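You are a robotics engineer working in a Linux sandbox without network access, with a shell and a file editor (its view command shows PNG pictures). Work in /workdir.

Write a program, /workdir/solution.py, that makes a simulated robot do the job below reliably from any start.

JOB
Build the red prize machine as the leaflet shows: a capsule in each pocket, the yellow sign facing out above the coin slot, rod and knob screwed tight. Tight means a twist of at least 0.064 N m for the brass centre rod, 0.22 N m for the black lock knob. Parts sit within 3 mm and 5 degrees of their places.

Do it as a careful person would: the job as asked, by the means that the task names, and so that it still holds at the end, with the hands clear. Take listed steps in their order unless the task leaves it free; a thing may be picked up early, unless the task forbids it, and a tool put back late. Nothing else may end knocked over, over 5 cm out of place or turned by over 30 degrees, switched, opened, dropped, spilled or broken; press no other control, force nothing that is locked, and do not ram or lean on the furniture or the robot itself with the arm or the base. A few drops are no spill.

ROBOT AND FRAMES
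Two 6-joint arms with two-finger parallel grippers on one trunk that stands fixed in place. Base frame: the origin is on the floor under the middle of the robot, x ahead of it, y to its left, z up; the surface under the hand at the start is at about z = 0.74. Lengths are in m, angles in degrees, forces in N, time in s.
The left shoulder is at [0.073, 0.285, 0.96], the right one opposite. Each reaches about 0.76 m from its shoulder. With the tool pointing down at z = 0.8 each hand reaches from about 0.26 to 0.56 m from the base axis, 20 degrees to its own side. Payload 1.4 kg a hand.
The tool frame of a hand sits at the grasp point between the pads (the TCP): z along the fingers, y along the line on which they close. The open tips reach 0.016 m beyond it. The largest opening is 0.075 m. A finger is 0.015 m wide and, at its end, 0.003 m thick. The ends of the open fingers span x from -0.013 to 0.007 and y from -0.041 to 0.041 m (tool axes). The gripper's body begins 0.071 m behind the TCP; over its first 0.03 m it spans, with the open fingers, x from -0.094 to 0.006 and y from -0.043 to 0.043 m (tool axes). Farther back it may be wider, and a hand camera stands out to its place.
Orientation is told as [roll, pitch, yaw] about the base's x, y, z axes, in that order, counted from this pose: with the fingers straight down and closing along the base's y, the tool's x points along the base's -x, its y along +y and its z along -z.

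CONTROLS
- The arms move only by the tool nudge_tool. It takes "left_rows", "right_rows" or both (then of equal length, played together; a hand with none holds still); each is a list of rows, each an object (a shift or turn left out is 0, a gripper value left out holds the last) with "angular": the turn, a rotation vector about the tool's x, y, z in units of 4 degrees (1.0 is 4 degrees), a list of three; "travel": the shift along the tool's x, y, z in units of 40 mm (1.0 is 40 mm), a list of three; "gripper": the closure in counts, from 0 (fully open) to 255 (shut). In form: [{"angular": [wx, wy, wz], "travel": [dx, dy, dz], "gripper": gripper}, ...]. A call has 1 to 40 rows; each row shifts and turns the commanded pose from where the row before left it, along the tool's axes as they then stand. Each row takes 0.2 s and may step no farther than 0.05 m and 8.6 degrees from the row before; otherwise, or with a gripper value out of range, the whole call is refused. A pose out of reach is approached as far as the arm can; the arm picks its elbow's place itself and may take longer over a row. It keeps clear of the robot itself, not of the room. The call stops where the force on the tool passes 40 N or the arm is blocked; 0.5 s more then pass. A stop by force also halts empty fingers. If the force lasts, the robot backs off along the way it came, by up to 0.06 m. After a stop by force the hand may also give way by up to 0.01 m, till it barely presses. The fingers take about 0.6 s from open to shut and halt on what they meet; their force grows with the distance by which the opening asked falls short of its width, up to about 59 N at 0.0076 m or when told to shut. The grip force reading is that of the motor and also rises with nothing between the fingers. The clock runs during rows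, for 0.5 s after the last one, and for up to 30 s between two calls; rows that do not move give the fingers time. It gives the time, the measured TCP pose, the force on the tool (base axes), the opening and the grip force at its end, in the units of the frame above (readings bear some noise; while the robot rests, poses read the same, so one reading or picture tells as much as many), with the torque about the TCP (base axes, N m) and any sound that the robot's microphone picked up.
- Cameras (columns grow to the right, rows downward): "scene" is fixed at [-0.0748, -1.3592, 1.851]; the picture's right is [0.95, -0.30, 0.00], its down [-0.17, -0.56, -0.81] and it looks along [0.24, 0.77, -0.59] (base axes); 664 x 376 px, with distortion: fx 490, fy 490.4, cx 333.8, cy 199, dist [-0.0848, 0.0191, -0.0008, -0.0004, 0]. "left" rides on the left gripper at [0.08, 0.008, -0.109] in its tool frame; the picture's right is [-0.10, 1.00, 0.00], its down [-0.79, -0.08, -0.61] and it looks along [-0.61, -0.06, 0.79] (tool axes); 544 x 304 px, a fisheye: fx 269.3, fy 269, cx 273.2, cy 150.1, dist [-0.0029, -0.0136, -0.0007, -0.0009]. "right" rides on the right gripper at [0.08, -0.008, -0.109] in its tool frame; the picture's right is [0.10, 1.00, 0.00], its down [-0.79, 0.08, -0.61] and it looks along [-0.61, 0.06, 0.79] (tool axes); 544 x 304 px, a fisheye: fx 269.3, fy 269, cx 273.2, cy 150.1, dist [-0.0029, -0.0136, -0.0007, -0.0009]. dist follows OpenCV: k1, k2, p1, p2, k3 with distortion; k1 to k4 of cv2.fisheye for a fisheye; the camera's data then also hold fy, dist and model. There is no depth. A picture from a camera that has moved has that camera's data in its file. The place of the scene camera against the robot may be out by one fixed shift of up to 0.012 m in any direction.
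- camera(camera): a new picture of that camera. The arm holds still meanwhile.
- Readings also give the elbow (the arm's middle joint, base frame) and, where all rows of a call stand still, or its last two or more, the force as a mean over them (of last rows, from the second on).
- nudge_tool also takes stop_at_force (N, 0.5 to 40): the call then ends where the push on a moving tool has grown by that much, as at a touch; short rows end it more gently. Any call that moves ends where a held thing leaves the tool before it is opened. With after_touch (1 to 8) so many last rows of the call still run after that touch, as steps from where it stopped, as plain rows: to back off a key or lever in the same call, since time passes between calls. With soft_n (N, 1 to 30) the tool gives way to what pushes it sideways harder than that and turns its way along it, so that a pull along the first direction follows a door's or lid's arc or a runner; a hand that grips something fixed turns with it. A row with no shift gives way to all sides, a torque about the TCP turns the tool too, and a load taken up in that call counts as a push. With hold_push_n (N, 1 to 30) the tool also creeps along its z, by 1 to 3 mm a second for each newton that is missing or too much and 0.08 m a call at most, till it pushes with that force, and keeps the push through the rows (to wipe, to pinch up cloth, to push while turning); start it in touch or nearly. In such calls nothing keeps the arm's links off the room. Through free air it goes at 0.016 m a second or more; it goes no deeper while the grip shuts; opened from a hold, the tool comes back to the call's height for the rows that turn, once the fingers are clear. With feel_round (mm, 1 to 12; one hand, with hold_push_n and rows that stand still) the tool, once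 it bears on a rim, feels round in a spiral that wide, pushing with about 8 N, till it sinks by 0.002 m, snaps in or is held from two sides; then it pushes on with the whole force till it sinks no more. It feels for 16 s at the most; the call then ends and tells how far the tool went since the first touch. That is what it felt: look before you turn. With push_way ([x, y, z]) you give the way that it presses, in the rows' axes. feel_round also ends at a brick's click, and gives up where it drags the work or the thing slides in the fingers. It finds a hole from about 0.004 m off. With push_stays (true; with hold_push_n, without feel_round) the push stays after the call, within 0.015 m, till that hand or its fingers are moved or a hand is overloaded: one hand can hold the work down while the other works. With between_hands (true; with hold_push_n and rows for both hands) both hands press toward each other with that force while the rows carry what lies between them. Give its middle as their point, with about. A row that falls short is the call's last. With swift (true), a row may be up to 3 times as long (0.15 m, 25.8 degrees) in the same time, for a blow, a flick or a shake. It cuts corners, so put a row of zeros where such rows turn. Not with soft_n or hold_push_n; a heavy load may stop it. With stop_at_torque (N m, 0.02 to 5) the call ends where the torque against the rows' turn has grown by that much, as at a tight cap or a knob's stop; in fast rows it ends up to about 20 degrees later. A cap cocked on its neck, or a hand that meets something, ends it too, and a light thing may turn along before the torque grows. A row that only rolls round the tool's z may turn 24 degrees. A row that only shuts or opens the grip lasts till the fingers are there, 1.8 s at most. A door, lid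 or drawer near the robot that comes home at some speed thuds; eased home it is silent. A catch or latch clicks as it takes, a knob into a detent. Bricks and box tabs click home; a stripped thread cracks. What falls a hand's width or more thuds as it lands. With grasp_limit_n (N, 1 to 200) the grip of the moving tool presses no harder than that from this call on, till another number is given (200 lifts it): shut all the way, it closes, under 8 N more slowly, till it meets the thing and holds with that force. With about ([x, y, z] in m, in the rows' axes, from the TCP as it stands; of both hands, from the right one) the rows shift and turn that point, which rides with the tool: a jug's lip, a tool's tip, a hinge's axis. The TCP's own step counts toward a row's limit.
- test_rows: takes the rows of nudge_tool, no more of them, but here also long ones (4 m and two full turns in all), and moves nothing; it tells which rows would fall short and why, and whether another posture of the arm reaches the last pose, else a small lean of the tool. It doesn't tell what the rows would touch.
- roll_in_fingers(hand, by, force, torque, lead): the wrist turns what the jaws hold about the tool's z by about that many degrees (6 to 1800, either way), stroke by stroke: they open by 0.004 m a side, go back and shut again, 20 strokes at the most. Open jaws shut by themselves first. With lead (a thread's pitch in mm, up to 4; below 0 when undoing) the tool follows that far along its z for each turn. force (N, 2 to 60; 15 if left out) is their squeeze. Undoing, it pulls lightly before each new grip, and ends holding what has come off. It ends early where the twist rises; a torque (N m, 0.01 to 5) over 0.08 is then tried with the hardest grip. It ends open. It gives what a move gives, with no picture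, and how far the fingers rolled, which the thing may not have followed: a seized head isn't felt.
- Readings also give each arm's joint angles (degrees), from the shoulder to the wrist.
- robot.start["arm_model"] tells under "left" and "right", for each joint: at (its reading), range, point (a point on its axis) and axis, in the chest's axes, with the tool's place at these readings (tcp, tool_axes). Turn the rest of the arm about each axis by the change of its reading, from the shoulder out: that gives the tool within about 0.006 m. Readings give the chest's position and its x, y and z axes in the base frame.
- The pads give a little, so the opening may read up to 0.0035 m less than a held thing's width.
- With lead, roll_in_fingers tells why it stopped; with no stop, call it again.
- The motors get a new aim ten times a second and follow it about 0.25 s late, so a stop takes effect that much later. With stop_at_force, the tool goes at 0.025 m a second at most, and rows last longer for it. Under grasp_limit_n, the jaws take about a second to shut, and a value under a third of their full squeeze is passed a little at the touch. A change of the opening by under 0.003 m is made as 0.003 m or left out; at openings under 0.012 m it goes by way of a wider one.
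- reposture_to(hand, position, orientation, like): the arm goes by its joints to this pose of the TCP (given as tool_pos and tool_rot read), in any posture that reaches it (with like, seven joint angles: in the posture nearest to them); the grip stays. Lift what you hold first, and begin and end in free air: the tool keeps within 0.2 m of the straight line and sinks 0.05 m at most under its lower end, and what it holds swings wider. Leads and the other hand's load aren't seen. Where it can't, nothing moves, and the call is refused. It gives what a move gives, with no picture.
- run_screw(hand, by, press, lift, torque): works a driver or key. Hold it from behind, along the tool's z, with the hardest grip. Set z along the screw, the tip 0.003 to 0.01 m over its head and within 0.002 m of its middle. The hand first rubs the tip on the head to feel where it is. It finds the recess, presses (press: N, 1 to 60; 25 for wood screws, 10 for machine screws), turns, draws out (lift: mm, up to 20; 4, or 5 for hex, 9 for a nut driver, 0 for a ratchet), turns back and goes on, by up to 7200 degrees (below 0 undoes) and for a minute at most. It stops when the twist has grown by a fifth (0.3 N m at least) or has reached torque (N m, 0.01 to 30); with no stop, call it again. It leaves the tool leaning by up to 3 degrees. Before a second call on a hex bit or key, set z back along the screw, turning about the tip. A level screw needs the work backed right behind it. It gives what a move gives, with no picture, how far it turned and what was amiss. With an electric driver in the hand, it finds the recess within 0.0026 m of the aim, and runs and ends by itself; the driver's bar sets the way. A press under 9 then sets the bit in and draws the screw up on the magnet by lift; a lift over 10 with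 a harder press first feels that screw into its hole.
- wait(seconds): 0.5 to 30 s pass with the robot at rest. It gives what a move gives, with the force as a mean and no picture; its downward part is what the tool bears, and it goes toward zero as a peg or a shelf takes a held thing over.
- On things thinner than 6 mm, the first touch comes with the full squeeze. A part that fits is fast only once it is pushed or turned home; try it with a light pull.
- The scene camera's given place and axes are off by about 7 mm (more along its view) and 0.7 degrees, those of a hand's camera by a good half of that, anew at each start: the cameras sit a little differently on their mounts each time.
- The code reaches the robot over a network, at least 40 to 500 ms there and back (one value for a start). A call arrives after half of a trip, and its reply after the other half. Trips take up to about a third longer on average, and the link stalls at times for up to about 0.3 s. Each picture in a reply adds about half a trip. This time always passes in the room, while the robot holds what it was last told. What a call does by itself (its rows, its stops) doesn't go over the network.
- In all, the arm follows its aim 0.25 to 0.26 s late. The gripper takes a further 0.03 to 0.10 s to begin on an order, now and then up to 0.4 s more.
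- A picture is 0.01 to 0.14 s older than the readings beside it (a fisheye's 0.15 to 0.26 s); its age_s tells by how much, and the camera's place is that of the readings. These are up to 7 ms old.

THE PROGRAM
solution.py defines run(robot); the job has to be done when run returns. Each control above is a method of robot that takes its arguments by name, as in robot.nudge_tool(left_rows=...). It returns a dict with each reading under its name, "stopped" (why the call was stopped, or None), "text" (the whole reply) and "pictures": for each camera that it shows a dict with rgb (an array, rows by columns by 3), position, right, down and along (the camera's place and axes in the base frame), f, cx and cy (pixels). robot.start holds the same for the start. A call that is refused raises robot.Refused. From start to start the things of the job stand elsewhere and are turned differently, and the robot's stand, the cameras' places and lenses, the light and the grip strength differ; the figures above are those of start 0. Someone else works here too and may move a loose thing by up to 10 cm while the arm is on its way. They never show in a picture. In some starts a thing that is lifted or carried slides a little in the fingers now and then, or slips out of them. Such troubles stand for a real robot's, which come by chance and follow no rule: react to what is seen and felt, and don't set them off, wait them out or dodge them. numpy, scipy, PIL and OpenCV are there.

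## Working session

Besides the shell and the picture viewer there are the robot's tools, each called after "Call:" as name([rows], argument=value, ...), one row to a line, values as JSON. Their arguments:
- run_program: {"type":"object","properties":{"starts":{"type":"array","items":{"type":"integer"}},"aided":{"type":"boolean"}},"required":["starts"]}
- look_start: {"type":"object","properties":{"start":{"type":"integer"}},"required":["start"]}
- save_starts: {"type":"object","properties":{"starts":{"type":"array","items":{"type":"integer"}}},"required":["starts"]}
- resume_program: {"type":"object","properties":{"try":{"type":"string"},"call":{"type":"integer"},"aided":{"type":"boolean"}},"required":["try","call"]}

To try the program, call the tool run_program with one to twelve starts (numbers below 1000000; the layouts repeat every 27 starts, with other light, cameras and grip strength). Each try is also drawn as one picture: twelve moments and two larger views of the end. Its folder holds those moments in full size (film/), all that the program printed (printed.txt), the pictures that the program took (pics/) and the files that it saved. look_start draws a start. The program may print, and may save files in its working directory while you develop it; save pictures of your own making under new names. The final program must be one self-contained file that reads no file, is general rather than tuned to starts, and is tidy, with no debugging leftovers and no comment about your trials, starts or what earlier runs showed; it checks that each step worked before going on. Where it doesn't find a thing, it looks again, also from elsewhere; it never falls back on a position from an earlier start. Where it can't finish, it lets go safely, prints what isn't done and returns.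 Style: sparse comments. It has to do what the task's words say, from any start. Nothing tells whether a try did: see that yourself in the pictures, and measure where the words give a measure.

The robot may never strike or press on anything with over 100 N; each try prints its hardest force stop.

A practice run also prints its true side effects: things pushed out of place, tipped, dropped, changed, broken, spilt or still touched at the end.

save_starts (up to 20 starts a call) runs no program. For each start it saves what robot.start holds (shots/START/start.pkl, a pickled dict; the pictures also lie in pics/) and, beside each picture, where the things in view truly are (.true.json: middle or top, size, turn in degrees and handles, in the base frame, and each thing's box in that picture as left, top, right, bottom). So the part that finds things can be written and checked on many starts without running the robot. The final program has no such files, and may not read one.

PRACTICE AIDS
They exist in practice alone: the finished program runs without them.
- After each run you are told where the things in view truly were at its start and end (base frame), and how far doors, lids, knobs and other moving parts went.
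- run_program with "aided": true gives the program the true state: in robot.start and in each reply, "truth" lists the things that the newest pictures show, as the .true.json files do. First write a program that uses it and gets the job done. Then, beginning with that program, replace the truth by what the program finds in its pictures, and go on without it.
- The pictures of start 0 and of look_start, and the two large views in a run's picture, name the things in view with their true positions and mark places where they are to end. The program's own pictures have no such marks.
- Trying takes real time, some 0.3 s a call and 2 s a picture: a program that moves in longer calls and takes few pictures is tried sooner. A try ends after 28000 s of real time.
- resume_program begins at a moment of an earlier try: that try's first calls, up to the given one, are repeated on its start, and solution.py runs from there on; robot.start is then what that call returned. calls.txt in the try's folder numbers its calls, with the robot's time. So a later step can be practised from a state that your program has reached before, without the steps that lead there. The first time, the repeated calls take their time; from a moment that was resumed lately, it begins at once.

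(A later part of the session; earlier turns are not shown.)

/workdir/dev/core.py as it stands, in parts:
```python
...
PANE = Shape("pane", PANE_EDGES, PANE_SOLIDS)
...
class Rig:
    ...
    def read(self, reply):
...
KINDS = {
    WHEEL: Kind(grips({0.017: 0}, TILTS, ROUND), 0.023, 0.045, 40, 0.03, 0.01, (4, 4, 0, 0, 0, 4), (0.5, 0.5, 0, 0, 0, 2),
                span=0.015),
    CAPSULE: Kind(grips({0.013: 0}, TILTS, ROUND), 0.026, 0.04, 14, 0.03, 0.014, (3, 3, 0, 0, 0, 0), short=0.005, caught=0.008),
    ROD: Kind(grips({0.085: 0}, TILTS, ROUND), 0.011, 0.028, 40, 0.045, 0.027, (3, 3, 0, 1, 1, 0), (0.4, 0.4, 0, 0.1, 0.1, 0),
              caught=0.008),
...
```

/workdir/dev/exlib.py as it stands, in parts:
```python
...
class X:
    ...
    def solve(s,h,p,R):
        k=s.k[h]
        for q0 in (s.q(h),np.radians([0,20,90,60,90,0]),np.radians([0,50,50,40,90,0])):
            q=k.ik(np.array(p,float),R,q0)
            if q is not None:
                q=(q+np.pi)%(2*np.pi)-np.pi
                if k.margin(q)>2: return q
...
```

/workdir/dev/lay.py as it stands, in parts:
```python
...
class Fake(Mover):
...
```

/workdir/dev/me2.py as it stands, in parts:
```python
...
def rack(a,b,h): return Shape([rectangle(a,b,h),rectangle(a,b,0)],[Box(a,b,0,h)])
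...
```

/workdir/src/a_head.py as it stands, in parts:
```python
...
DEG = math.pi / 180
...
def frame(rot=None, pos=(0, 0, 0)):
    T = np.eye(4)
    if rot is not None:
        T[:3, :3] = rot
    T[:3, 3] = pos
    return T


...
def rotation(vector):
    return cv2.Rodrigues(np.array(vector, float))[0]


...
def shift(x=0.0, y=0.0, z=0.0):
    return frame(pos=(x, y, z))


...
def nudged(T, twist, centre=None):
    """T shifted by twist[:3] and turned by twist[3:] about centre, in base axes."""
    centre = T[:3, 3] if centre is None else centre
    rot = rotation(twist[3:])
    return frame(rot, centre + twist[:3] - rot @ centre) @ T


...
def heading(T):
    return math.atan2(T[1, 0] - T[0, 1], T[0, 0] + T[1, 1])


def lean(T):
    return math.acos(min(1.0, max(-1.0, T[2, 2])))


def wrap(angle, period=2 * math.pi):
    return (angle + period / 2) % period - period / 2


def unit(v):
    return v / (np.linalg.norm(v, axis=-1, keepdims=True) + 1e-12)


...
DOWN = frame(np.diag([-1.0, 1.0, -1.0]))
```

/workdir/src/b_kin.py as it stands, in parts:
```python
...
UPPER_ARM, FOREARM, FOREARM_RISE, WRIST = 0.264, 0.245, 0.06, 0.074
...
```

```bash
cd /workdir && cat dev/devlib.py dev/y1.py dev/build.py dev/brief.py dev/g4.py dev/lay.py dev/ed.py; ls dev runs
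```

```text
# ---- dev only
import pickle, time, sys, traceback, copyreg, io
np.set_printoptions(suppress=True, linewidth=200, precision=2)
MMDEG = np.repeat([1e3, 1 / DEG], 3)
class Spy:
    def __init__(s, robot, n=0):
        s.r = robot; s.start = robot.start; s.Refused = robot.Refused; s.n = n; s.truth = {}; s.last = robot.start; s.note(robot.start)
    def note(s, rep):
        t = rep.get('truth')
        if t: s.truth = t['things'] if isinstance(t, dict) else t
    def __getattr__(s, k):
        f = getattr(s.r, k)
        def g(**kw):
            s.n += 1
            rep = f(**kw); s.note(rep)
            if k != 'camera':
                s.last = rep
                ex = [l for l in rep['text'].split('\n') if l and not l.startswith(('left_', 'right_', 'chest', 'time', 'truth', 'left joints', 'right joints'))]
                if ex or rep['stopped']: print(f'  #{s.n}', k, (' | '.join(ex)).replace('; the commanded pose is now the measured one', '')[:200])
            return rep
        return g
SHAPES = {k: v for k, v in globals().items() if isinstance(v, Shape)}
class P_(pickle.Pickler):
    def persistent_id(s, o):
        if isinstance(o, Spy): return ('spy', 0)
        if isinstance(o, Shape):
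            for k, v in SHAPES.items():
                if v is o: return ('shape', k)
        if isinstance(o, type) and globals().get(o.__name__) is o: return ('cls', o.__name__)
    def reducer_override(s, o):
        if globals().get(type(o).__name__) is type(o) and not isinstance(o, (Spy, BaseException)) and hasattr(o, '__dict__'): return copyreg._reconstructor, (type(o), object, None), o.__dict__
        return NotImplemented
class U_(pickle.Unpickler):
    spy = None
    def persistent_load(s, p): return s.spy if p[0] == 'spy' else globals()[p[1]]
def dump(o, name):
    with open(name, 'wb') as f: P_(f).dump(o)
def undump(name, spy=None):
    u = U_(open(name, 'rb')); u.spy = spy
    return u.load()
def checkpoint(o, spy, tag):
    dump((spy.n, o), f'ck_{tag}.pkl'); print(f'[ck {tag} call {spy.n} t={spy.last["time_s"]:.0f} cpu={time.process_time():.0f}]')
def restore(robot, path):
    spy = Spy(robot); spy.n, o = undump(path, spy)
    return spy, o
def things(spy, name): return [t for t in spy.truth if name in t['name']]
def tpose(t): 
    T = yawed(t['yaw'] * DEG, (*t['centre'][:2], t['foot_top_z'][0]))
    return T @ shift(y=0.011) if 'base' in t['name'] else T
def paint(fit, name, sc=2):
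    ims = []
    for v in fit.views:
        im = cv2.resize(v.rgb[:, :, ::-1], None, fx=sc, fy=sc, interpolation=cv2.INTER_CUBIC)
        for t in fit.traces:
            if t.view is v:
                for u, s in zip(v.project(apply(t.body.pose, t.local)), t.sure): cv2.circle(im, tuple(int(round(a)) for a in (u + .5) * sc - .5), 1, (0, 255, 0) if s > .4 else (255, 0, 255), -1)
        ims.append(im)
    cv2.imwrite(name, np.hstack(ims))
def populate(rig, spy, truth):
    G = rig.base.pose @ inverse(tpose([t for t in truth if 'base' in t['name']][0]))
    names = {'wheel': WHEEL, 'capsule': CAPSULE, 'rod': ROD, 'post': POST, 'sign': SIGN, 'plain': PANE, 'lid': LID}
    P = {k: [Body(s, G @ tpose(t)) for t in truth if k in t['name']] for k, s in names.items()}
    mid = lambda L: frame(L[0].pose[:3, :3], np.r_[np.mean([b.pos[:2] for b in L], 0), TABLE])
    P['prack'] = [Body(POST_RACK, mid(P['post'] + P['rod']))]; P['grack'] = [Body(PANE_RACK, mid(P['sign'] + P['plain']))]; P['tray'] = [Body(TRAY, mid(P['capsule']))]
    P['knob'] = [Body(KNOB, shift(.531, -.381, .74))]
    for L in P.values(): rig.room.bodies += L
    rig.P = P; rig.room.floor = TABLE
def T0truth(n):
    import json
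    return json.load(open(f'/workdir/shots/{n}/pics/000_scene.true.json'))['things']

LOG = []
_play = Rig.play
def play_(self, arm, path, opening=None, **kw):
    ok = _play(self, arm, path, opening, **kw)
    LOG.append((self.robot.n, arm.name, np.array(path[-1]), arm.lag.copy(), arm.joints.copy(), arm.force.copy(), self.robot.last[arm.name + '_moment'], arm.opening))
    return ok
Rig.play = play_
def note_(self, tag, fit=None, part=None, off=None):
    if not hasattr(self, 'robot'): return
    n = self.robot.n; out = [f'#{n}', tag]
    if fit is not None:
        paint(fit, f'f{n:04d}_{tag.split()[0]}.jpg')
        if part is not None: out += [part.name, ' '.join('%.2f/%d' % fit.support(part, v) for v in fit.views)]
    if off is not None: out.append(' '.join('%.1f' % v for v in off * MMDEG))
    if part is not None and self.robot.truth and things(self.robot, 'base'):
        B = tpose(things(self.robot, 'base')[0]); mine = apply(inverse(self.base.pose), part.middle)
        c = [(np.linalg.norm(apply(inverse(B), t['centre']) - mine), t) for t in self.robot.truth]
        d, t = min(c, key=lambda a: a[0])
        if d < 0.02: out += ['err', ' '.join('%.1f' % v for v in (apply(inverse(B), t['centre']) - mine) * 1e3), 'tilt', t['tilt']]
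    print(*out)
Finder.note = note_
def guarded(f):
    def run(robot):
        out = sys.stdout; sys.stdout = open('log.txt', 'w', buffering=1)
        try: f(robot)
        except Exception: traceback.print_exc(limit=-4, file=sys.stdout)
        finally:
            pickle.dump(LOG, open('play.pkl', 'wb')); sys.stdout.close(); sys.stdout = out
            print(*[l[:110] for l in open('log.txt').read().split('\n')[-3:]], sep='\n')
    return run

STEPS = 'prepare wheel capsules rod posts panes lid knob'.split()
def steps(rig, spy, names):
    for k in names:
        getattr(rig, k)(); checkpoint(rig, spy, k)
@guarded
def run(robot):
    spy = Spy(robot); rig = Builder(spy)
    steps(rig, spy, STEPS + ['clear_away'])
import glob,sys
def source(extra=()):
    return ''.join(open(f).read() for f in sorted(glob.glob('/workdir/src/[a-z]_*.py')))+''.join('\n\n'+open(f).read() for f in extra)
if __name__=='__main__':
    open('/workdir/solution.py','w').write(source(sys.argv[1:]))
    open('/workdir/dev/core.py','w').write(source())
import sys,re,glob
# one line per start: part letter + tilt/10 + ':' + tries (x = extra inspects)
for f in sorted(sum([glob.glob(f'/workdir/runs/{a}*/log.txt') for a in sys.argv[1:]],[]),key=lambda s:(len(s),s)):
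    out=[]; cur=None; prev=''
    for l in open(f):
        w=l.split()
        if len(w)<2: continue
        if w[1]=='fetch': cur=[w[2][:2]+('L' if 'left' in l else ''),0,0,0]; out.append(cur)
        elif w[1]=='low' and prev=='hover' and cur: cur[1]+=1
        elif w[1]=='inspect' and cur: cur[2]+=1
        elif w[1]=='stroke' and cur: cur[3]=w[2]
        elif w[1]=='drag': out.append('<%s %s/%s>'%(w[2],w[-3],w[-1]))
        elif w[1]=='trouble': out.append('[%s %s]'%(w[0],' '.join(w[2:]).replace('the ','')))
        elif l.startswith('  #') and 'torque grew' not in l: out.append('{%s %s}'%(w[0],' '.join(w[2:])[:70]))
        elif 'Error' in w[0] or 'Trouble:' in w[0]: out.append('END '+l.strip()[:80])
        if w[0][0]=='#' and l[0]=='#': prev=w[1]
    print(f.split('/')[-2],' '.join(o if isinstance(o,str) else '%s%s%s%s'%(o[0],o[1] if o[1]!=1 else '','x'*(o[2]-1),'(%.0f)'%float(o[3]) if o[3] else '') for o in out))
exec(open('/workdir/dev/lay.py').read().split("if __name__")[0])
ims=[]
def tl(c): return '--' if c is None else '%d'%round(lean(c[1]@DOWN)/DEG)
for n in (map(int,sys.argv[1:]) if sys.argv[1:] else range(27)):
    r=Fake(n); P=r.P; rack=P['grack'][0]; home=rack.pose; t=time.time(); old=[Body(BASE,r.base.pose),Body(PANE_RACK,home)]
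    for b in old: b.name='new'
    r.home=home; b0=r.base.pose; wb=r.base_way(); hb=r.handhold(r.base,r.base,wb); r.base.pose=wb[-1]; e=twist_between(b0,wb[-1])*MMDEG; t=time.time()-t
    block=[b.name for b in r.room.bodies if b.shape in PORTABLE and min(b.distance(apply(T,BASE.foot)+UP*.005).min() for T in wb)<.008]
    for b in P['wheel']+P['capsule']+P['rod']+P['lid']*('lid' in block)+P['knob']*('knob' in block): r.room.bodies.remove(b)
    out=[]
    for b,(x,y) in zip(P['post'],CORNERS):
        c=r.choose(b,[yawed(a,(x,y,DECK-.024)) for a in QUARTERS]); out.append(tl(c)); b.holder=r.base; b.seat=shift(x,y,DECK-.024)
    out.append('|'); free=[1,2,3]
    w=r.rack_way(False,r.base.pose@WALLS[0]); d=twist_between(home,w[-1])*MMDEG
    if len(w)>1:
        h=r.handhold(rack,P['sign'][0],w); out.append('[%s %d/%d]'%(tl(h),h[2],len(w)) if h else str([bool(r.handhold(rack,P['sign'][0],w[:1],t*DEG)) for t in (10,20,-10,-20)]))
    rack.pose=w[-1]; ims.append(draw(r,n,old))
    for b in P['plain'][::-1]:
        c=r.choose(b,[WALLS[i]@yawed(a) for i in free for a in (0,math.pi)]); out.append(tl(c))
        if c: b.holder=r.base; b.seat=c[2]; free=[i for i in free if np.linalg.norm(WALLS[i][:3,3]-c[2][:3,3])>.01]
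        else: r.room.bodies.remove(b)
    w=r.rack_way(True,r.base.pose@WALLS[0])
    if len(w)>1: h=r.handhold(rack,P['sign'][0],w); out.append('back[%s %d/%d]'%(tl(h),h[2] if h else 0,len(w))); rack.pose=w[-1]
    out.append(tl(r.choose(P['sign'][0],WALLS[:1])))
    if sys.argv[1:]:
        sg=P['sign'][0]; k=KINDS[PANE]; a=r.right; print(twist_between(home,rack.pose)*MMDEG, r.rise(sg))
        q=np.array([a.solve(shift(z=z)@sg.pose@k.holds) for z in (0,k.draw,r.rise(sg))]+[a.solve(r.base.pose@shift(z=z)@WALLS[0]@k.holds) for z in (0,.05,.112)])
        m=a.margin(q)
        for i in np.argsort(-m.min(0))[:5]: print(i,'%.0f'%(lean(k.holds[i]@DOWN)/DEG),k.holds[i][:3,3]*1e3,m[:,i].round(),(r.room.clearance(a,q[:,i],k.gape,[sg],loaded=False,alone=True)*1e3).round())
    print(n,'rack %.0fmm %.0fdeg'%(np.hypot(*d[:2]),d[5]),'base %.0fmm %.0fdeg'%(np.hypot(*e[:2]),e[5]),'r %.2f %.2f'%tuple(np.linalg.norm((r.base.pos-a.foot)[:2]) for a in r.arms),'[%s %s %d/%d]'%(hb[0].name[0],tl(hb),hb[2],len(wb)) if hb else 'NOHOLD',block,*out,'%.0fs'%t)
ims+=[np.full((250,350,3),255,np.uint8)]*(-len(ims)%5)
cv2.imwrite('/tmp/lay.png',np.vstack([np.hstack(ims[i:i+5]) for i in range(0,len(ims),5)]))
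import sys; sys.path.insert(0,'/workdir/dev')
exec(open('/workdir/dev/core.py').read()); exec(open('/workdir/dev/devlib.py').read())
KN={12:(461,-519),21:(507,-406),5:(330,-221),2:(572,-380),8:(369,8),10:(509,-159),11:(501,-372),13:(330,-273),15:(489,-282),17:(428,-230),22:(424,-480),26:(345,-236),0:(531,-381)}
class Fake(Mover):
    def __init__(s,n):
        s.left,s.right=s.arms=[Arm(k) for k in HANDS]; s.room=Room(s.arms)
        truth=T0truth(n); s.base=Body(BASE,tpose([t for t in truth if 'base' in t['name']][0]))
        populate(s,None,truth); s.room.bodies.append(s.base); P=s.P
        if n in KN: P['knob'][0].pose=shift(*np.array(KN[n])/1e3,TABLE)
        else: s.room.bodies.remove(P['knob'][0])
        for h,L in (('prack',P['post']+P['rod']),('grack',P['sign']+P['plain']),('tray',P['capsule'])):
            for b in L: T=b.pose; b.holder=P[h][0]; b.pose=T
        s.room.stake_out()
        for a in s.arms:
            a.joints=a.backward(shift(0.27, 0.45 * a.side, 1.03) @ pitched(-15 * DEG) @ DOWN); a.mount=np.eye(4)
def draw(r,n,extra=()):
    S=330; im=np.full((250,350,3),255,np.uint8)
    px=lambda p:(int(175-p[1]*S),int(280-p[0]*S))
    for x in (0.2,0.4,0.6,0.8): cv2.line(im,px((x,1)),px((x,-1)),(225,225,225))
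    for y in (-0.3,0.3): cv2.circle(im,px((0.06,y)),int(0.45*S),(200,230,200)); cv2.circle(im,px((0.06,y)),int(0.7*S),(200,200,240))
    for b in r.room.bodies+list(extra):
        col={'base':(0,0,220),'new':(0,160,0),'wheel':(120,120,120),'lid':(120,0,200),'sign pane':(0,200,255)}.get(b.name,(60,90,120))
        h=cv2.convexHull(np.array([px(p) for p in apply(b.pose,b.shape.skin)])); cv2.polylines(im,[h],True,col,1)
        if b.shape is BASE: cv2.line(im,px(b.pos),px(apply(b.pose,(0,-.09,0))),col,2)
    cv2.putText(im,str(n),(3,15),0,.5,(0,0,0),1); cv2.rectangle(im,(0,0),(349,249),(0,0,0))
    return im
if __name__=='__main__':
    ims=[draw(Fake(n),n) for n in range(27)]+[np.full((250,350,3),255,np.uint8)]*3
    cv2.imwrite('/tmp/lay.png',np.vstack([np.hstack(ims[i:i+5]) for i in range(0,30,5)]))
def sub(path, old, new):
    path='/workdir/src/'+path; s=open(path).read()
    assert s.count(old)==1, (path, s.count(old), old[:60])
    open(path,'w').write(s.replace(old,new))
def between(path, a, b, new):
    path='/workdir/src/'+path; s=open(path).read(); assert s.count(a)==1, (path, s.count(a), a); i=s.index(a); j=s.index(b,i) if b else len(s)
    open(path,'w').write(s[:i]+new+s[j:])
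dev:
brief.py
build.py
cal.pkl
cal0.pkl
cal14.pkl
cal7.pkl
core.py
devlib.py
e1.py
e2.py
e3.py
e4.py
ed.py
exlib.py
f1.py
f2.py
f3.py
f4.py
g1.py
g2.py
g3.py
g4.py
k.txt
kin0.py
lay.py
lm.py
m1.py
m2.py
m3.py
m4.py
m5.py
m6.py
me1.py
me2.py
me3.py
me4.py
meas.py
mont.py
sumlog.py
sv.py
t1.py
t2.py
t3.py
vis0.py
w1.py
x1.py
x10.py
x11.py
x12.py
x13.py
x14.py
x15.py
x16.py
x2.py
x3.py
x4.py
x5.py
x6.py
x7.py
x8.py
x9.py
y1.py

runs:
003_start0
004_start0
005_start0
006_start0
006_start14
006_start7
007_start0
008_start0
009_start0
010_start0
011_start0
012_start0
013_start0
014_start0
015_start0
016_start0
017_start0
018_start0
019_start0
020_start0
021_start0
022_start0
023_start0
024_start12
024_start21
024_start5
025_start29
025_start35
025_start37
025_start38
025_start40
025_start42
025_start44
025_start49
025_start53
026_start0
026_start5
027_start0
027_start1
027_start10
027_start11
027_start2
027_start3
027_start4
027_start5
027_start6
027_start7
027_start8
027_start9
```

```bash
cd /workdir && python3 dev/brief.py 027; ls runs/027_start0 | grep -v '^f0\|^f1' ; ls -la runs/027_start0/*.pkl; grep -n "confirm\|spot\|trouble\|drag" runs/027_start0/log.txt | tail -40
```

```text
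027_start0 <base 8/8> wh caL caL caL caL ro(2181) po po po po <pane 6/6> END <run_path>.Trouble: the pane rack is not to be seen
027_start1 <base 13/13> whL ca ca ca caL ro(2170) po po po po <pane 6/6> END <run_path>.Trouble: the pane rack is not to be seen
027_start2 <base 8/8> whL2 caL caL caL caL ro(2186) po po po po <pane 1/5> <pane 4/4> pa pa2 pa2 si liL2 kn(2204)
027_start3 whL3 caL caL caL caL ro(2167) po po po po <pane 5/5> pa pa pa si4 liL kn(2203)
027_start4 whL caL caL caL2 caL ro(2170) po po po po <pane 6/6> pa pa pa <pane 4/4> <pane 2/2> <pane 2/2> <pane 2/2> si liL kn2(2214)
027_start5 wh0 <base 14/14> <base 4/4> wh caL caL caL caL ro(2168) po po po po9 <pane 1/6> <pane 6/6> <pane 2/2> pa [#833 pane is not to be seen] pa pa si liL0 [#973 lid does not come free] liL0 [#988 lid does not come free] liL0 [#1009 lid does not come free] liL0 [#1027 lid does not come free] END <run_path>.Trouble: the lid does not come free
027_start6 <base 5/5> wh ca caL caLx caL ro(2170) po po po po <pane 6/6> pa pa2 pa si3 liL kn(2231)
027_start7 <base 5/5> whL caL caL caL caL ro(2169) [#375 right arm does not reach] [#383 rod is not to be seen] [#391 rod is not to be seen] roL0 [#406 rod does not come free] END <run_path>.Trouble: the rod does not come free
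027_start8 knL0 <base 14/14> whL caL caL0 [#245 left arm does not reach] caL caL caL ro12 [#622 rod does not go in] {#623 heard: thud, thud | stopped in row 21 (right hand): the held thing lef} END <run_path>.Trouble: the rod does not go in END <run_path>.Trouble: the rod slipped out of the fingers
027_start9 <base 13/13> whL caL caL caL caL ro(2178) po po po po pa pa pa si liL kn(2211)
027_start10 <base 24/24> kn0 <base 17/17> [#107 base is not under hand] <base 22/22> whL [#252 no hold on capsule brings it to its place] [#252 no hold on capsule brings it to its place] [#252 no hold on capsule brings it to its place] [#252 no hold on capsule brings it to its place] END <run_path>.Trouble: no hold on the capsule brings it to its place
027_start11 wh0 <base 17/17> <base 4/4> wh caL caL caLx caL ro(2174) po po po po <pane 1/6> [#602 right arm does not reach] <pane 1/6> <pane 12/12> [#618 right arm does not reach] <pane 5/5> <pane 3/3> <pane 2/2> <pane 2/2> [#681 no hold on pane brings it to its place] [#681 no hold on pane brings it to its place] [#681 no hold on pane brings it to its place] [#681 no hold on pane brings it to its place] END <run_path>.Trouble: no hold on the pane brings it to its place
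calls.txt
ck_capsules.pkl
ck_posts.pkl
ck_prepare.pkl
ck_rod.pkl
ck_wheel.pkl
film.png
log.txt
play.pkl
printed.txt
solution.py
-rw-r--r-- 1 agent agent  25928 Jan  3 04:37 runs/027_start0/ck_capsules.pkl
-rw-r--r-- 1 agent agent  25932 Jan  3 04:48 runs/027_start0/ck_posts.pkl
-rw-r--r-- 1 agent agent  25227 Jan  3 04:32 runs/027_start0/ck_prepare.pkl
-rw-r--r-- 1 agent agent  25928 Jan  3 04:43 runs/027_start0/ck_rod.pkl
-rw-r--r-- 1 agent agent  25719 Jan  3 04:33 runs/027_start0/ck_wheel.pkl
-rw-r--r-- 1 agent agent 134720 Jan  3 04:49 runs/027_start0/play.pkl
8:#54 confirm base 0.86/192 err -0.0 0.0 0.0 tilt 0
9:#54 drag base right tilt 10: 8 of 8
10:#57 confirm base 0.83/142 err 0.0 0.0 0.0 tilt 0
32:#100 confirm wheel 0.13/36
33:#104 spot 0.66 wheel 0.89/254 0.91/262 err 1.4 -3.7 0.0 tilt 0
34:#106 confirm wheel 0.90/248 err 1.1 -1.4 0.0 tilt 0
36:#110 confirm wheel 0.89/237 err -0.2 -1.8 0.0 tilt 0
43:#135 confirm capsule 0.79/44 err 0.7 -0.1 -0.5 tilt 0
45:#138 confirm capsule 0.72/40 err 1.3 -0.7 -0.5 tilt 0
52:#166 confirm capsule 0.86/48 err 2.8 -1.1 -0.5 tilt 0
54:#169 confirm capsule 0.66/36 err 1.5 -2.3 -0.5 tilt 0
60:#193 confirm capsule 0.76/42 err 3.2 0.8 -0.5 tilt 0
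62:#196 confirm capsule 0.66/37 err 2.4 0.3 -0.5 tilt 0
69:#224 confirm capsule 0.81/45 err 1.9 2.1 -0.5 tilt 0
71:#227 confirm capsule 0.66/37 err 0.8 0.9 -0.5 tilt 0
78:#252 confirm rod 0.84/78 err -1.4 -1.0 -0.5 tilt 0
80:#256 confirm rod 0.84/47 err -1.3 -1.1 -0.5 tilt 0
105:#382 confirm post 0.83/50 err -2.3 -0.8 0.3 tilt 0
107:#386 confirm post 0.83/79 err -1.2 -1.2 0.3 tilt 0
117:#416 confirm post 0.69/77 err -0.6 -0.7 0.3 tilt 0
119:#420 confirm post 0.93/103 err -1.2 -1.0 0.3 tilt 0
127:#449 confirm post 0.79/88 err -1.1 -1.5 0.3 tilt 0
129:#453 confirm post 0.91/101 err -1.0 -1.6 0.3 tilt 0
138:#483 confirm post 0.76/79 err -1.0 -1.4 0.3 tilt 0
140:#487 confirm post 0.90/100 err -0.3 -2.0 0.3 tilt 0
149:#515 confirm sign pane 0.82/133 err -1.2 -5.6 -0.0 tilt 3
150:#515 drag pane rack right tilt 20: 6 of 6
151:#519 confirm sign pane 0.91/92 err -2.9 -7.3 -0.0 tilt 3
160:#535 confirm sign pane 0.42/54 err 9.5 6.0 0.1 tilt 6
161:#539 spot 0.70 pane rack 0.44/261 0.45/274
162:#539 spot 0.59 pane rack 0.45/257 0.50/298
163:#539 spot 0.47 pane rack 0.22/131 0.28/159
164:#539 spot 0.44 pane rack 0.43/267 0.39/235
165:#543 spot 0.58 pane rack 0.39/235 0.46/260 0.53/347 0.51/201
166:#543 spot 0.40 pane rack 0.29/144 0.18/42
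167:#543 spot 0.37 pane rack 0.37/215 0.47/274 0.46/302 0.46/174
168:#557 spot 0.75 pane rack 0.39/236 0.47/272 0.54/355 0.51/202
169:#557 spot 0.53 pane rack 0.28/181 0.43/267 0.52/347 0.52/218
170:#557 spot 0.44 pane rack 0.29/165 0.23/126 0.28/183 0.30/111
171:#557 spot 0.41 pane rack 0.40/252 0.39/242 0.39/250 0.28/101
```

View /workdir/runs/027_start2/film.png

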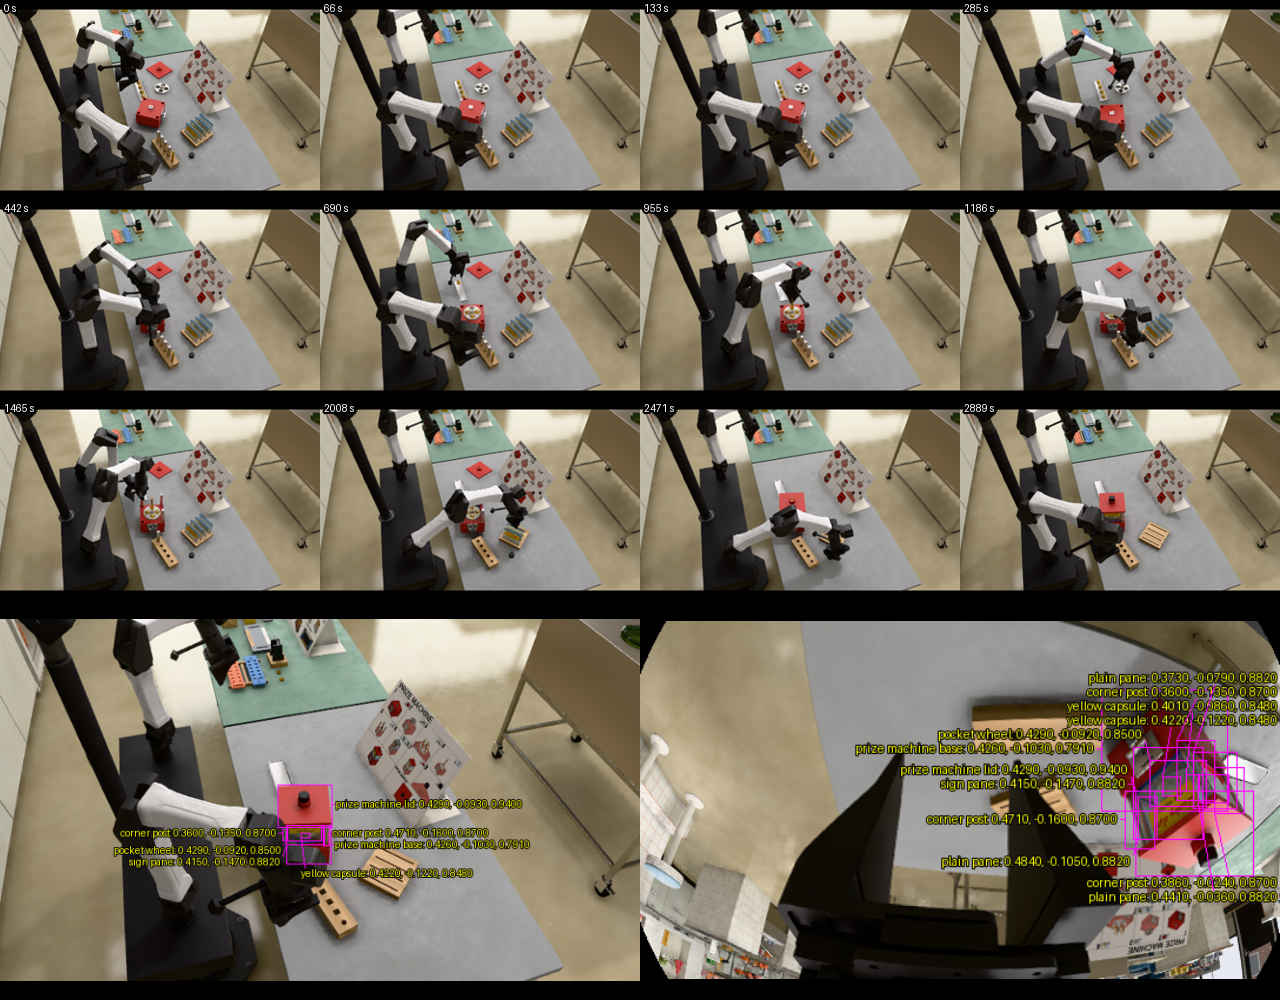

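```bash
cd /workdir && ls runs/027_start0 | grep 'f05'; cat dev/mont.py; python3 dev/mont.py /tmp/m.png 2 0.7 runs/027_start0/f0515_confirm.jpg runs/027_start0/f0519_confirm.jpg runs/027_start0/f0535_confirm.jpg runs/027_start1/f05*confirm.jpg; cat runs/027_start0/printed.txt | head -20; sed -n '510,540p' runs/027_start0/calls.txt | cut -c1-100
```

```text
f0503_hover.jpg
f0512_inspect.jpg
f0515_confirm.jpg
f0519_confirm.jpg
f0535_confirm.jpg
f0539_spot.jpg
f0543_spot.jpg
f0557_spot.jpg
import sys,cv2,numpy as np
def mont(files,out,cols=2,scale=1.8,crop=None):
    ims=[]
    for f in files:
        im=cv2.imread(f) if isinstance(f,str) else f
        if crop: im=im[crop[1]:crop[3],crop[0]:crop[2]]
        im=cv2.resize(im,None,fx=scale,fy=scale,interpolation=cv2.INTER_CUBIC)
        if isinstance(f,str): cv2.putText(im,f.split('/')[-1][:-4],(3,14),0,.5,(0,255,255),1)
        ims.append(im)
    H=max(i.shape[0] for i in ims);W=max(i.shape[1] for i in ims)
    ims=[cv2.copyMakeBorder(i,0,H-i.shape[0],0,W-i.shape[1],0) for i in ims]
    while len(ims)%cols: ims.append(np.zeros_like(ims[0]))
    cv2.imwrite(out,np.vstack([np.hstack(ims[i:i+cols]) for i in range(0,len(ims),cols)]))
if __name__=='__main__':
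    mont(sys.argv[4:],sys.argv[1],int(sys.argv[2]),float(sys.argv[3]))
    raise Trouble(f"the {things[0].name} is not to be seen")
<run_path>.Trouble: the pane rack is not to be seen

510 1258.0 s nudge_tool
511 1258.0 s camera
512 1258.2 s camera
513 1263.1 s nudge_tool
514 1266.9 s nudge_tool
515 1267.0 s camera
516 1271.2 s nudge_tool
517 1275.6 s nudge_tool
518 1280.0 s nudge_tool
519 1280.0 s camera
520 1282.1 s nudge_tool
521 1286.5 s nudge_tool
522 1287.7 s nudge_tool
523 1288.7 s nudge_tool
524 1289.7 s nudge_tool
525 1290.5 s nudge_tool
526 1291.4 s nudge_tool
527 1292.4 s nudge_tool
528 1293.4 s nudge_tool
529 1294.4 s nudge_tool
530 1295.4 s nudge_tool
531 1296.3 s nudge_tool
532 1297.5 s nudge_tool
533 1299.5 s nudge_tool
534 1301.1 s nudge_tool
535 1301.2 s camera
536 1302.5 s nudge_tool
537 1302.6 s camera
538 1304.7 s nudge_tool
539 1304.7 s camera
540 1307.1 s nudge_tool
```

View /tmp/m.png

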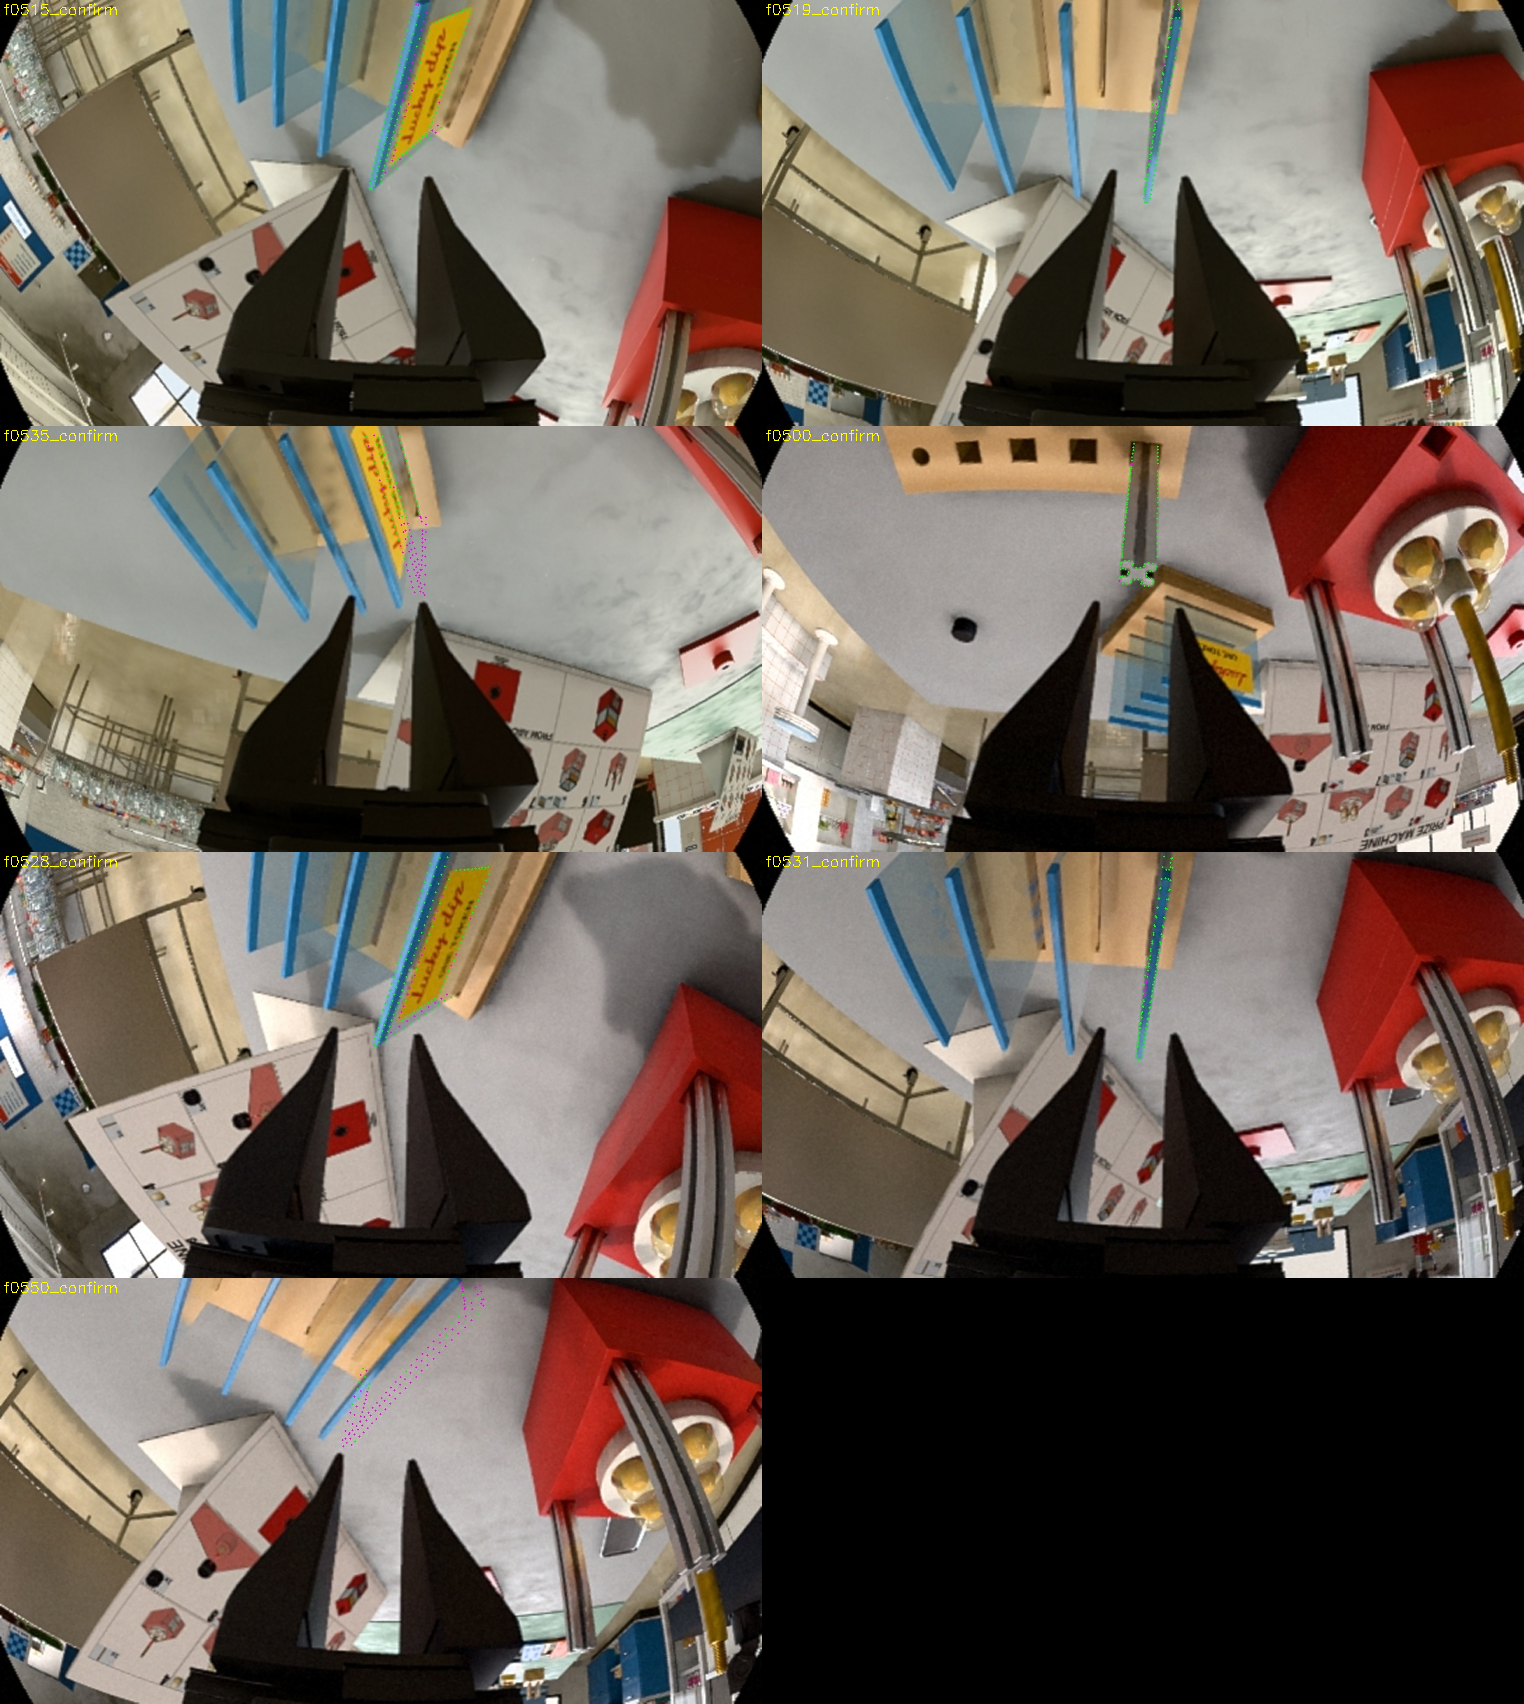

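```bash
cd /workdir && export OPENBLAS_NUM_THREADS=1; for d in runs/026* runs/027*; do echo "$d: $(awk '/front/{f=1} f&&/spot|confirm/{ if ($2=="spot") printf "%s:%s(%s) ", $1,$4,$3 }' $d/log.txt | cut -c1-150) | $(grep ' base base' $d/log.txt | awk '{printf "%s:%s ", $1,$4}')"; done
cat > dev/g5.py <<'E'
exec(open('/workdir/dev/lay.py').read().split("if __name__")[0])
ST=math.atan2(FOREARM_RISE,FOREARM)
for n in range(27):
    r=Fake(n); P=r.P; rack=P['grack'][0]; home=r.home=rack.pose; a=r.right; sg=P['sign'][0]; k=KINDS[PANE]
    d=unit((a.foot-sg.pos)*[1,1,0]); out=[]
    for ln in (-6,0,6):
        row=[]
        for tmax in (30,50,70):
            ok=np.array([lean(h@DOWN)/DEG<tmax+1 for h in k.holds]); best=-99
            for t in range(-25,26,5):
                T=nudged(home,np.r_[d*.038,0,0,t*DEG])@sg.seat@frame(rotation([ln*DEG,0,0]))
                q=np.array([a.solve(shift(z=z)@T@k.holds[ok]) for z in (0,.04)])
                sp=np.nan_to_num(129*(1-np.cos(q[...,2]-ST)),nan=-9); st=np.nan_to_num(np.minimum(q-a.range[:,0],a.range[:,1]-q).min(-1)/DEG,nan=-9)
                best=max(best,np.where(st.min(0)>3,sp.min(0),-9).max())
            row.append('%3.0f'%best)
        out.append(' '.join(row))
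    print('%2d'%n,'r %.3f'%np.linalg.norm((sg.pos-a.foot)[:2]),'ang %4.0f'%(wrap(heading(sg.pose)-math.atan2(-d[1],-d[0]),math.pi)/DEG),' | '.join(out))
E
python3 dev/g5.py
```

```text
runs/026_start0: #961:pane(0.53) #961:pane(0.53) #961:pane(0.35) #961:pane(0.33) #965:pane(0.39) #965:pane(0.30) #965:pane(0.28) #965:pane(0.27) #979:pane(0.36) #979:p | #80:0.97/231 #107:0.97/213 
runs/026_start5:  | #87:0.97/224 #106:0.94/228 #155:0.96/248 #179:0.95/242 
runs/027_start0: #104:wheel(0.66) #539:pane(0.70) #539:pane(0.59) #539:pane(0.47) #539:pane(0.44) #543:pane(0.58) #543:pane(0.40) #543:pane(0.37) #557:pane(0.75) #557: | #84:0.90/207 
runs/027_start1: #554:pane(0.65) #554:pane(0.45) #554:pane(0.43) #554:pane(0.41) #558:pane(0.54) #558:pane(0.37) #558:pane(0.33) #572:pane(0.51) #572:pane(0.38)  | #93:0.99/266 
runs/027_start10:  | #82:0.91/216 #104:0.94/264 #109:0.17/39 #109:0.62/145 #109:0.26/63 #109:0.18/45 #109:0.35/55 #111:0.15/38 #111:0.97/268 #193:0.92/294 
runs/027_start11:  | #73:0.98/260 #131:0.41/122 #131:0.94/253 #154:0.97/226 
runs/027_start2:  | #88:0.94/202 
runs/027_start3:  | 
runs/027_start4: #637:pane(0.74)  | 
runs/027_start5: #815:pane(0.79) #821:pane(0.78) #827:pane(0.73) #833:pane(0.77) #994:lid(1.00)  | #70:0.97/279 #122:0.32/74 #122:0.95/181 #146:0.98/229 
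runs/027_start6:  | #81:0.96/230 
runs/027_start7:  | #81:0.96/256 #377:0.91/267 #379:0.90/265 #381:0.90/263 #383:0.92/218 #385:0.89/254 #387:0.86/239 #389:0.87/239 #391:0.87/254 
runs/027_start8:  | #76:0.97/239 #131:0.94/294 
runs/027_start9:  | #100:0.96/311 
 0 r 0.476 ang   49 114 164 201 | 134 172 206 | 152 180 211
 1 r 0.509 ang   52  83 140 181 | 105 150 188 | 125 160 194
 2 r 0.552 ang  -73  45  77 122 |  69  97 136 |  91 115 148
 3 r 0.540 ang   60  51 109 154 |  75 123 163 |  98 136 172
 4 r 0.437 ang   77 131 145 177 | 149 162 189 | 166 178 200
 5 r 0.569 ang  -76  21  55 102 |  47  77 117 |  72  98 131
 6 r 0.556 ang   56  48 104 150 |  72 117 158 |  94 129 166
 7 r 0.439 ang   42 142 188 221 | 159 193 224 | 175 199 227
 8 r 0.603 ang  -72  -9  36  88 |  16  58 102 |  42  78 116
 9 r 0.354 ang   57 183 211 236 | 196 219 241 | 209 226 245
10 r 0.565 ang   59  32  92 140 |  57 107 149 |  81 120 158
11 r 0.536 ang   85  55  70  98 |  78  91 117 | 101 111 133
12 r 0.604 ang  -86  -9   8  43 |  19  33  63 |  44  56  83
13 r 0.589 ang  -70   7  53 103 |  33  73 116 |  59  92 129
14 r 0.393 ang  -73 163 176 204 | 179 190 214 | 187 202 223
15 r 0.531 ang   87  53  66  92 |  77  88 111 | 100 109 128
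16 r 0.452 ang  -72 122 147 182 | 141 162 193 | 159 177 202
17 r 0.543 ang   84  50  65  94 |  74  86 113 |  96 107 130
18 r 0.536 ang   49  70 127 170 |  82 136 176 | 105 145 182
19 r 0.400 ang   62 161 187 218 | 176 198 225 | 185 208 231
20 r 0.417 ang   65 146 175 208 | 163 188 215 | 179 199 223
21 r 0.422 ang  -86 135 144 161 | 153 161 176 | 170 176 190
22 r 0.537 ang   46  67 129 172 |  90 137 178 | 111 145 183
23 r 0.364 ang   90 162 169 175 | 178 184 189 | 193 197 202
24 r 0.472 ang  -84 104 117 140 | 125 135 156 | 144 153 170
25 r 0.490 ang   75  89 117 156 | 111 135 168 | 131 152 180
26 r 0.484 ang  -76 102 119 157 | 122 137 169 | 133 155 181
```

```bash
cd /workdir && export OPENBLAS_NUM_THREADS=1; time python3 dev/g4.py 11 12 17 5 8 15 13 2 10 6 2>&1 | grep -v '^\[' | awk 'NF>0' | cut -c1-170 | grep rack; awk '$1>="#585" && $1<="#690" && length($1)==4' runs/027_start11/log.txt | grep -v tug | cut -c1-110
```

```text
11 rack 40mm -25deg base 242mm -10deg r 0.50 0.40 [r 40 17/17] ['wheel'] 20 10 10 10 | [False, True, True, True] 60 40 30 30 4s
12 rack 156mm 50deg base 195mm -10deg r 0.59 0.48 [r 50 14/14] ['wheel'] 20 10 40 20 | [False, False, False, False] 40 30 40 back[40 10/11] 60 5s
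17 rack 40mm -25deg base 0mm 0deg r 0.56 0.42 [r 10 1/1] [] 20 20 20 10 | [False, False, True, True] 70 50 30 30 4s
5 rack 36mm 25deg base 197mm 10deg r 0.51 0.40 [r 30 14/14] ['wheel'] 10 20 20 10 | [True, True, False, False] 70 60 40 30 3s
8 rack 36mm 25deg base 208mm 0deg r 0.48 0.45 [l 30 14/14] ['knob'] 20 20 30 20 | [True, True, False, False] 70 60 50 40 4s
15 rack 40mm -25deg base 109mm 10deg r 0.41 0.46 [l 20 8/8] [] 40 20 20 10 | [70 4/6] 70 50 30 40 3s
13 rack 40mm 25deg base 150mm 0deg r 0.52 0.40 [r 20 11/11] [] 10 10 20 10 | [True, True, False, False] 60 50 40 40 3s
2 rack 36mm 25deg base 62mm 20deg r 0.54 0.41 [r 10 5/5] [] 10 10 20 10 | [60 2/6] 50 40 30 30 3s
10 rack 40mm -25deg base 247mm 80deg r 0.47 0.39 [l 60 12/25] ['knob'] 10 20 10 10 | [40 6/6] 40 40 30 30 4s
6 rack 40mm -25deg base 60mm -10deg r 0.47 0.39 [r 10 5/5] [] 20 10 10 10 | [40 6/6] 40 30 30 30 4s
#589 inspect post 0.90/103 0.81/92 0.3 -0.3 0.2 -0.1 -0.1 0.1 err -0.7 0.1 0.1 tilt 0
#592 confirm sign pane 0.83/104 err 4.9 -3.7 0.0 tilt 3
#592 drag pane rack right tilt 30: 1 of 6
#596 confirm sign pane 0.81/134 err 7.8 -2.3 0.0 tilt 3
#602 trouble the right arm does not reach
#604 confirm sign pane 0.79/121 err 6.4 6.2 0.0 tilt 6
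#604 drag pane rack right tilt 30: 1 of 6
#607 confirm sign pane 0.89/159 err 4.3 6.5 0.0 tilt 6
#615 confirm sign pane 0.68/101 err 2.0 8.6 0.0 tilt 6
#615 drag pane rack right tilt 40: 12 of 12
#618 confirm sign pane 0.85/80 err 8.3 8.0 0.0 tilt 6
#618 trouble the right arm does not reach
#620 confirm sign pane 0.95/135 err 2.8 -1.0 0.1 tilt 6
#620 drag pane rack right tilt 50: 5 of 5
#623 confirm sign pane 0.81/82 err 1.6 -2.9 0.1 tilt 6
#639 confirm sign pane 0.84/133 err -2.9 -1.5 0.1 tilt 6
#639 drag pane rack right tilt 30: 3 of 3
#642 confirm sign pane 0.94/132 err -2.5 -3.9 0.1 tilt 6
#655 confirm sign pane 0.80/146 err -4.5 -2.2 0.1 tilt 6
#655 drag pane rack right tilt 30: 2 of 2
#658 confirm sign pane 0.86/120 err -3.2 -3.0 0.1 tilt 6
#667 confirm sign pane 0.82/116 err -5.6 -2.4 0.1 tilt 6
#667 drag pane rack right tilt 30: 2 of 2
#670 confirm sign pane 0.91/136 err -1.3 -3.4 0.2 tilt 6
#679 confirm sign pane 0.84/127 err 3.6 -2.5 0.1 tilt 6
#681 confirm pane 0.81/98 err 5.8 -5.7 -0.0 tilt 6
#681 trouble no hold on the pane brings it to its place
#681 trouble no hold on the pane brings it to its place
#681 trouble no hold on the pane brings it to its place
#681 trouble no hold on the pane brings it to its place
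real	0m55.195s
user	0m47.031s
sys	0m8.152s
```

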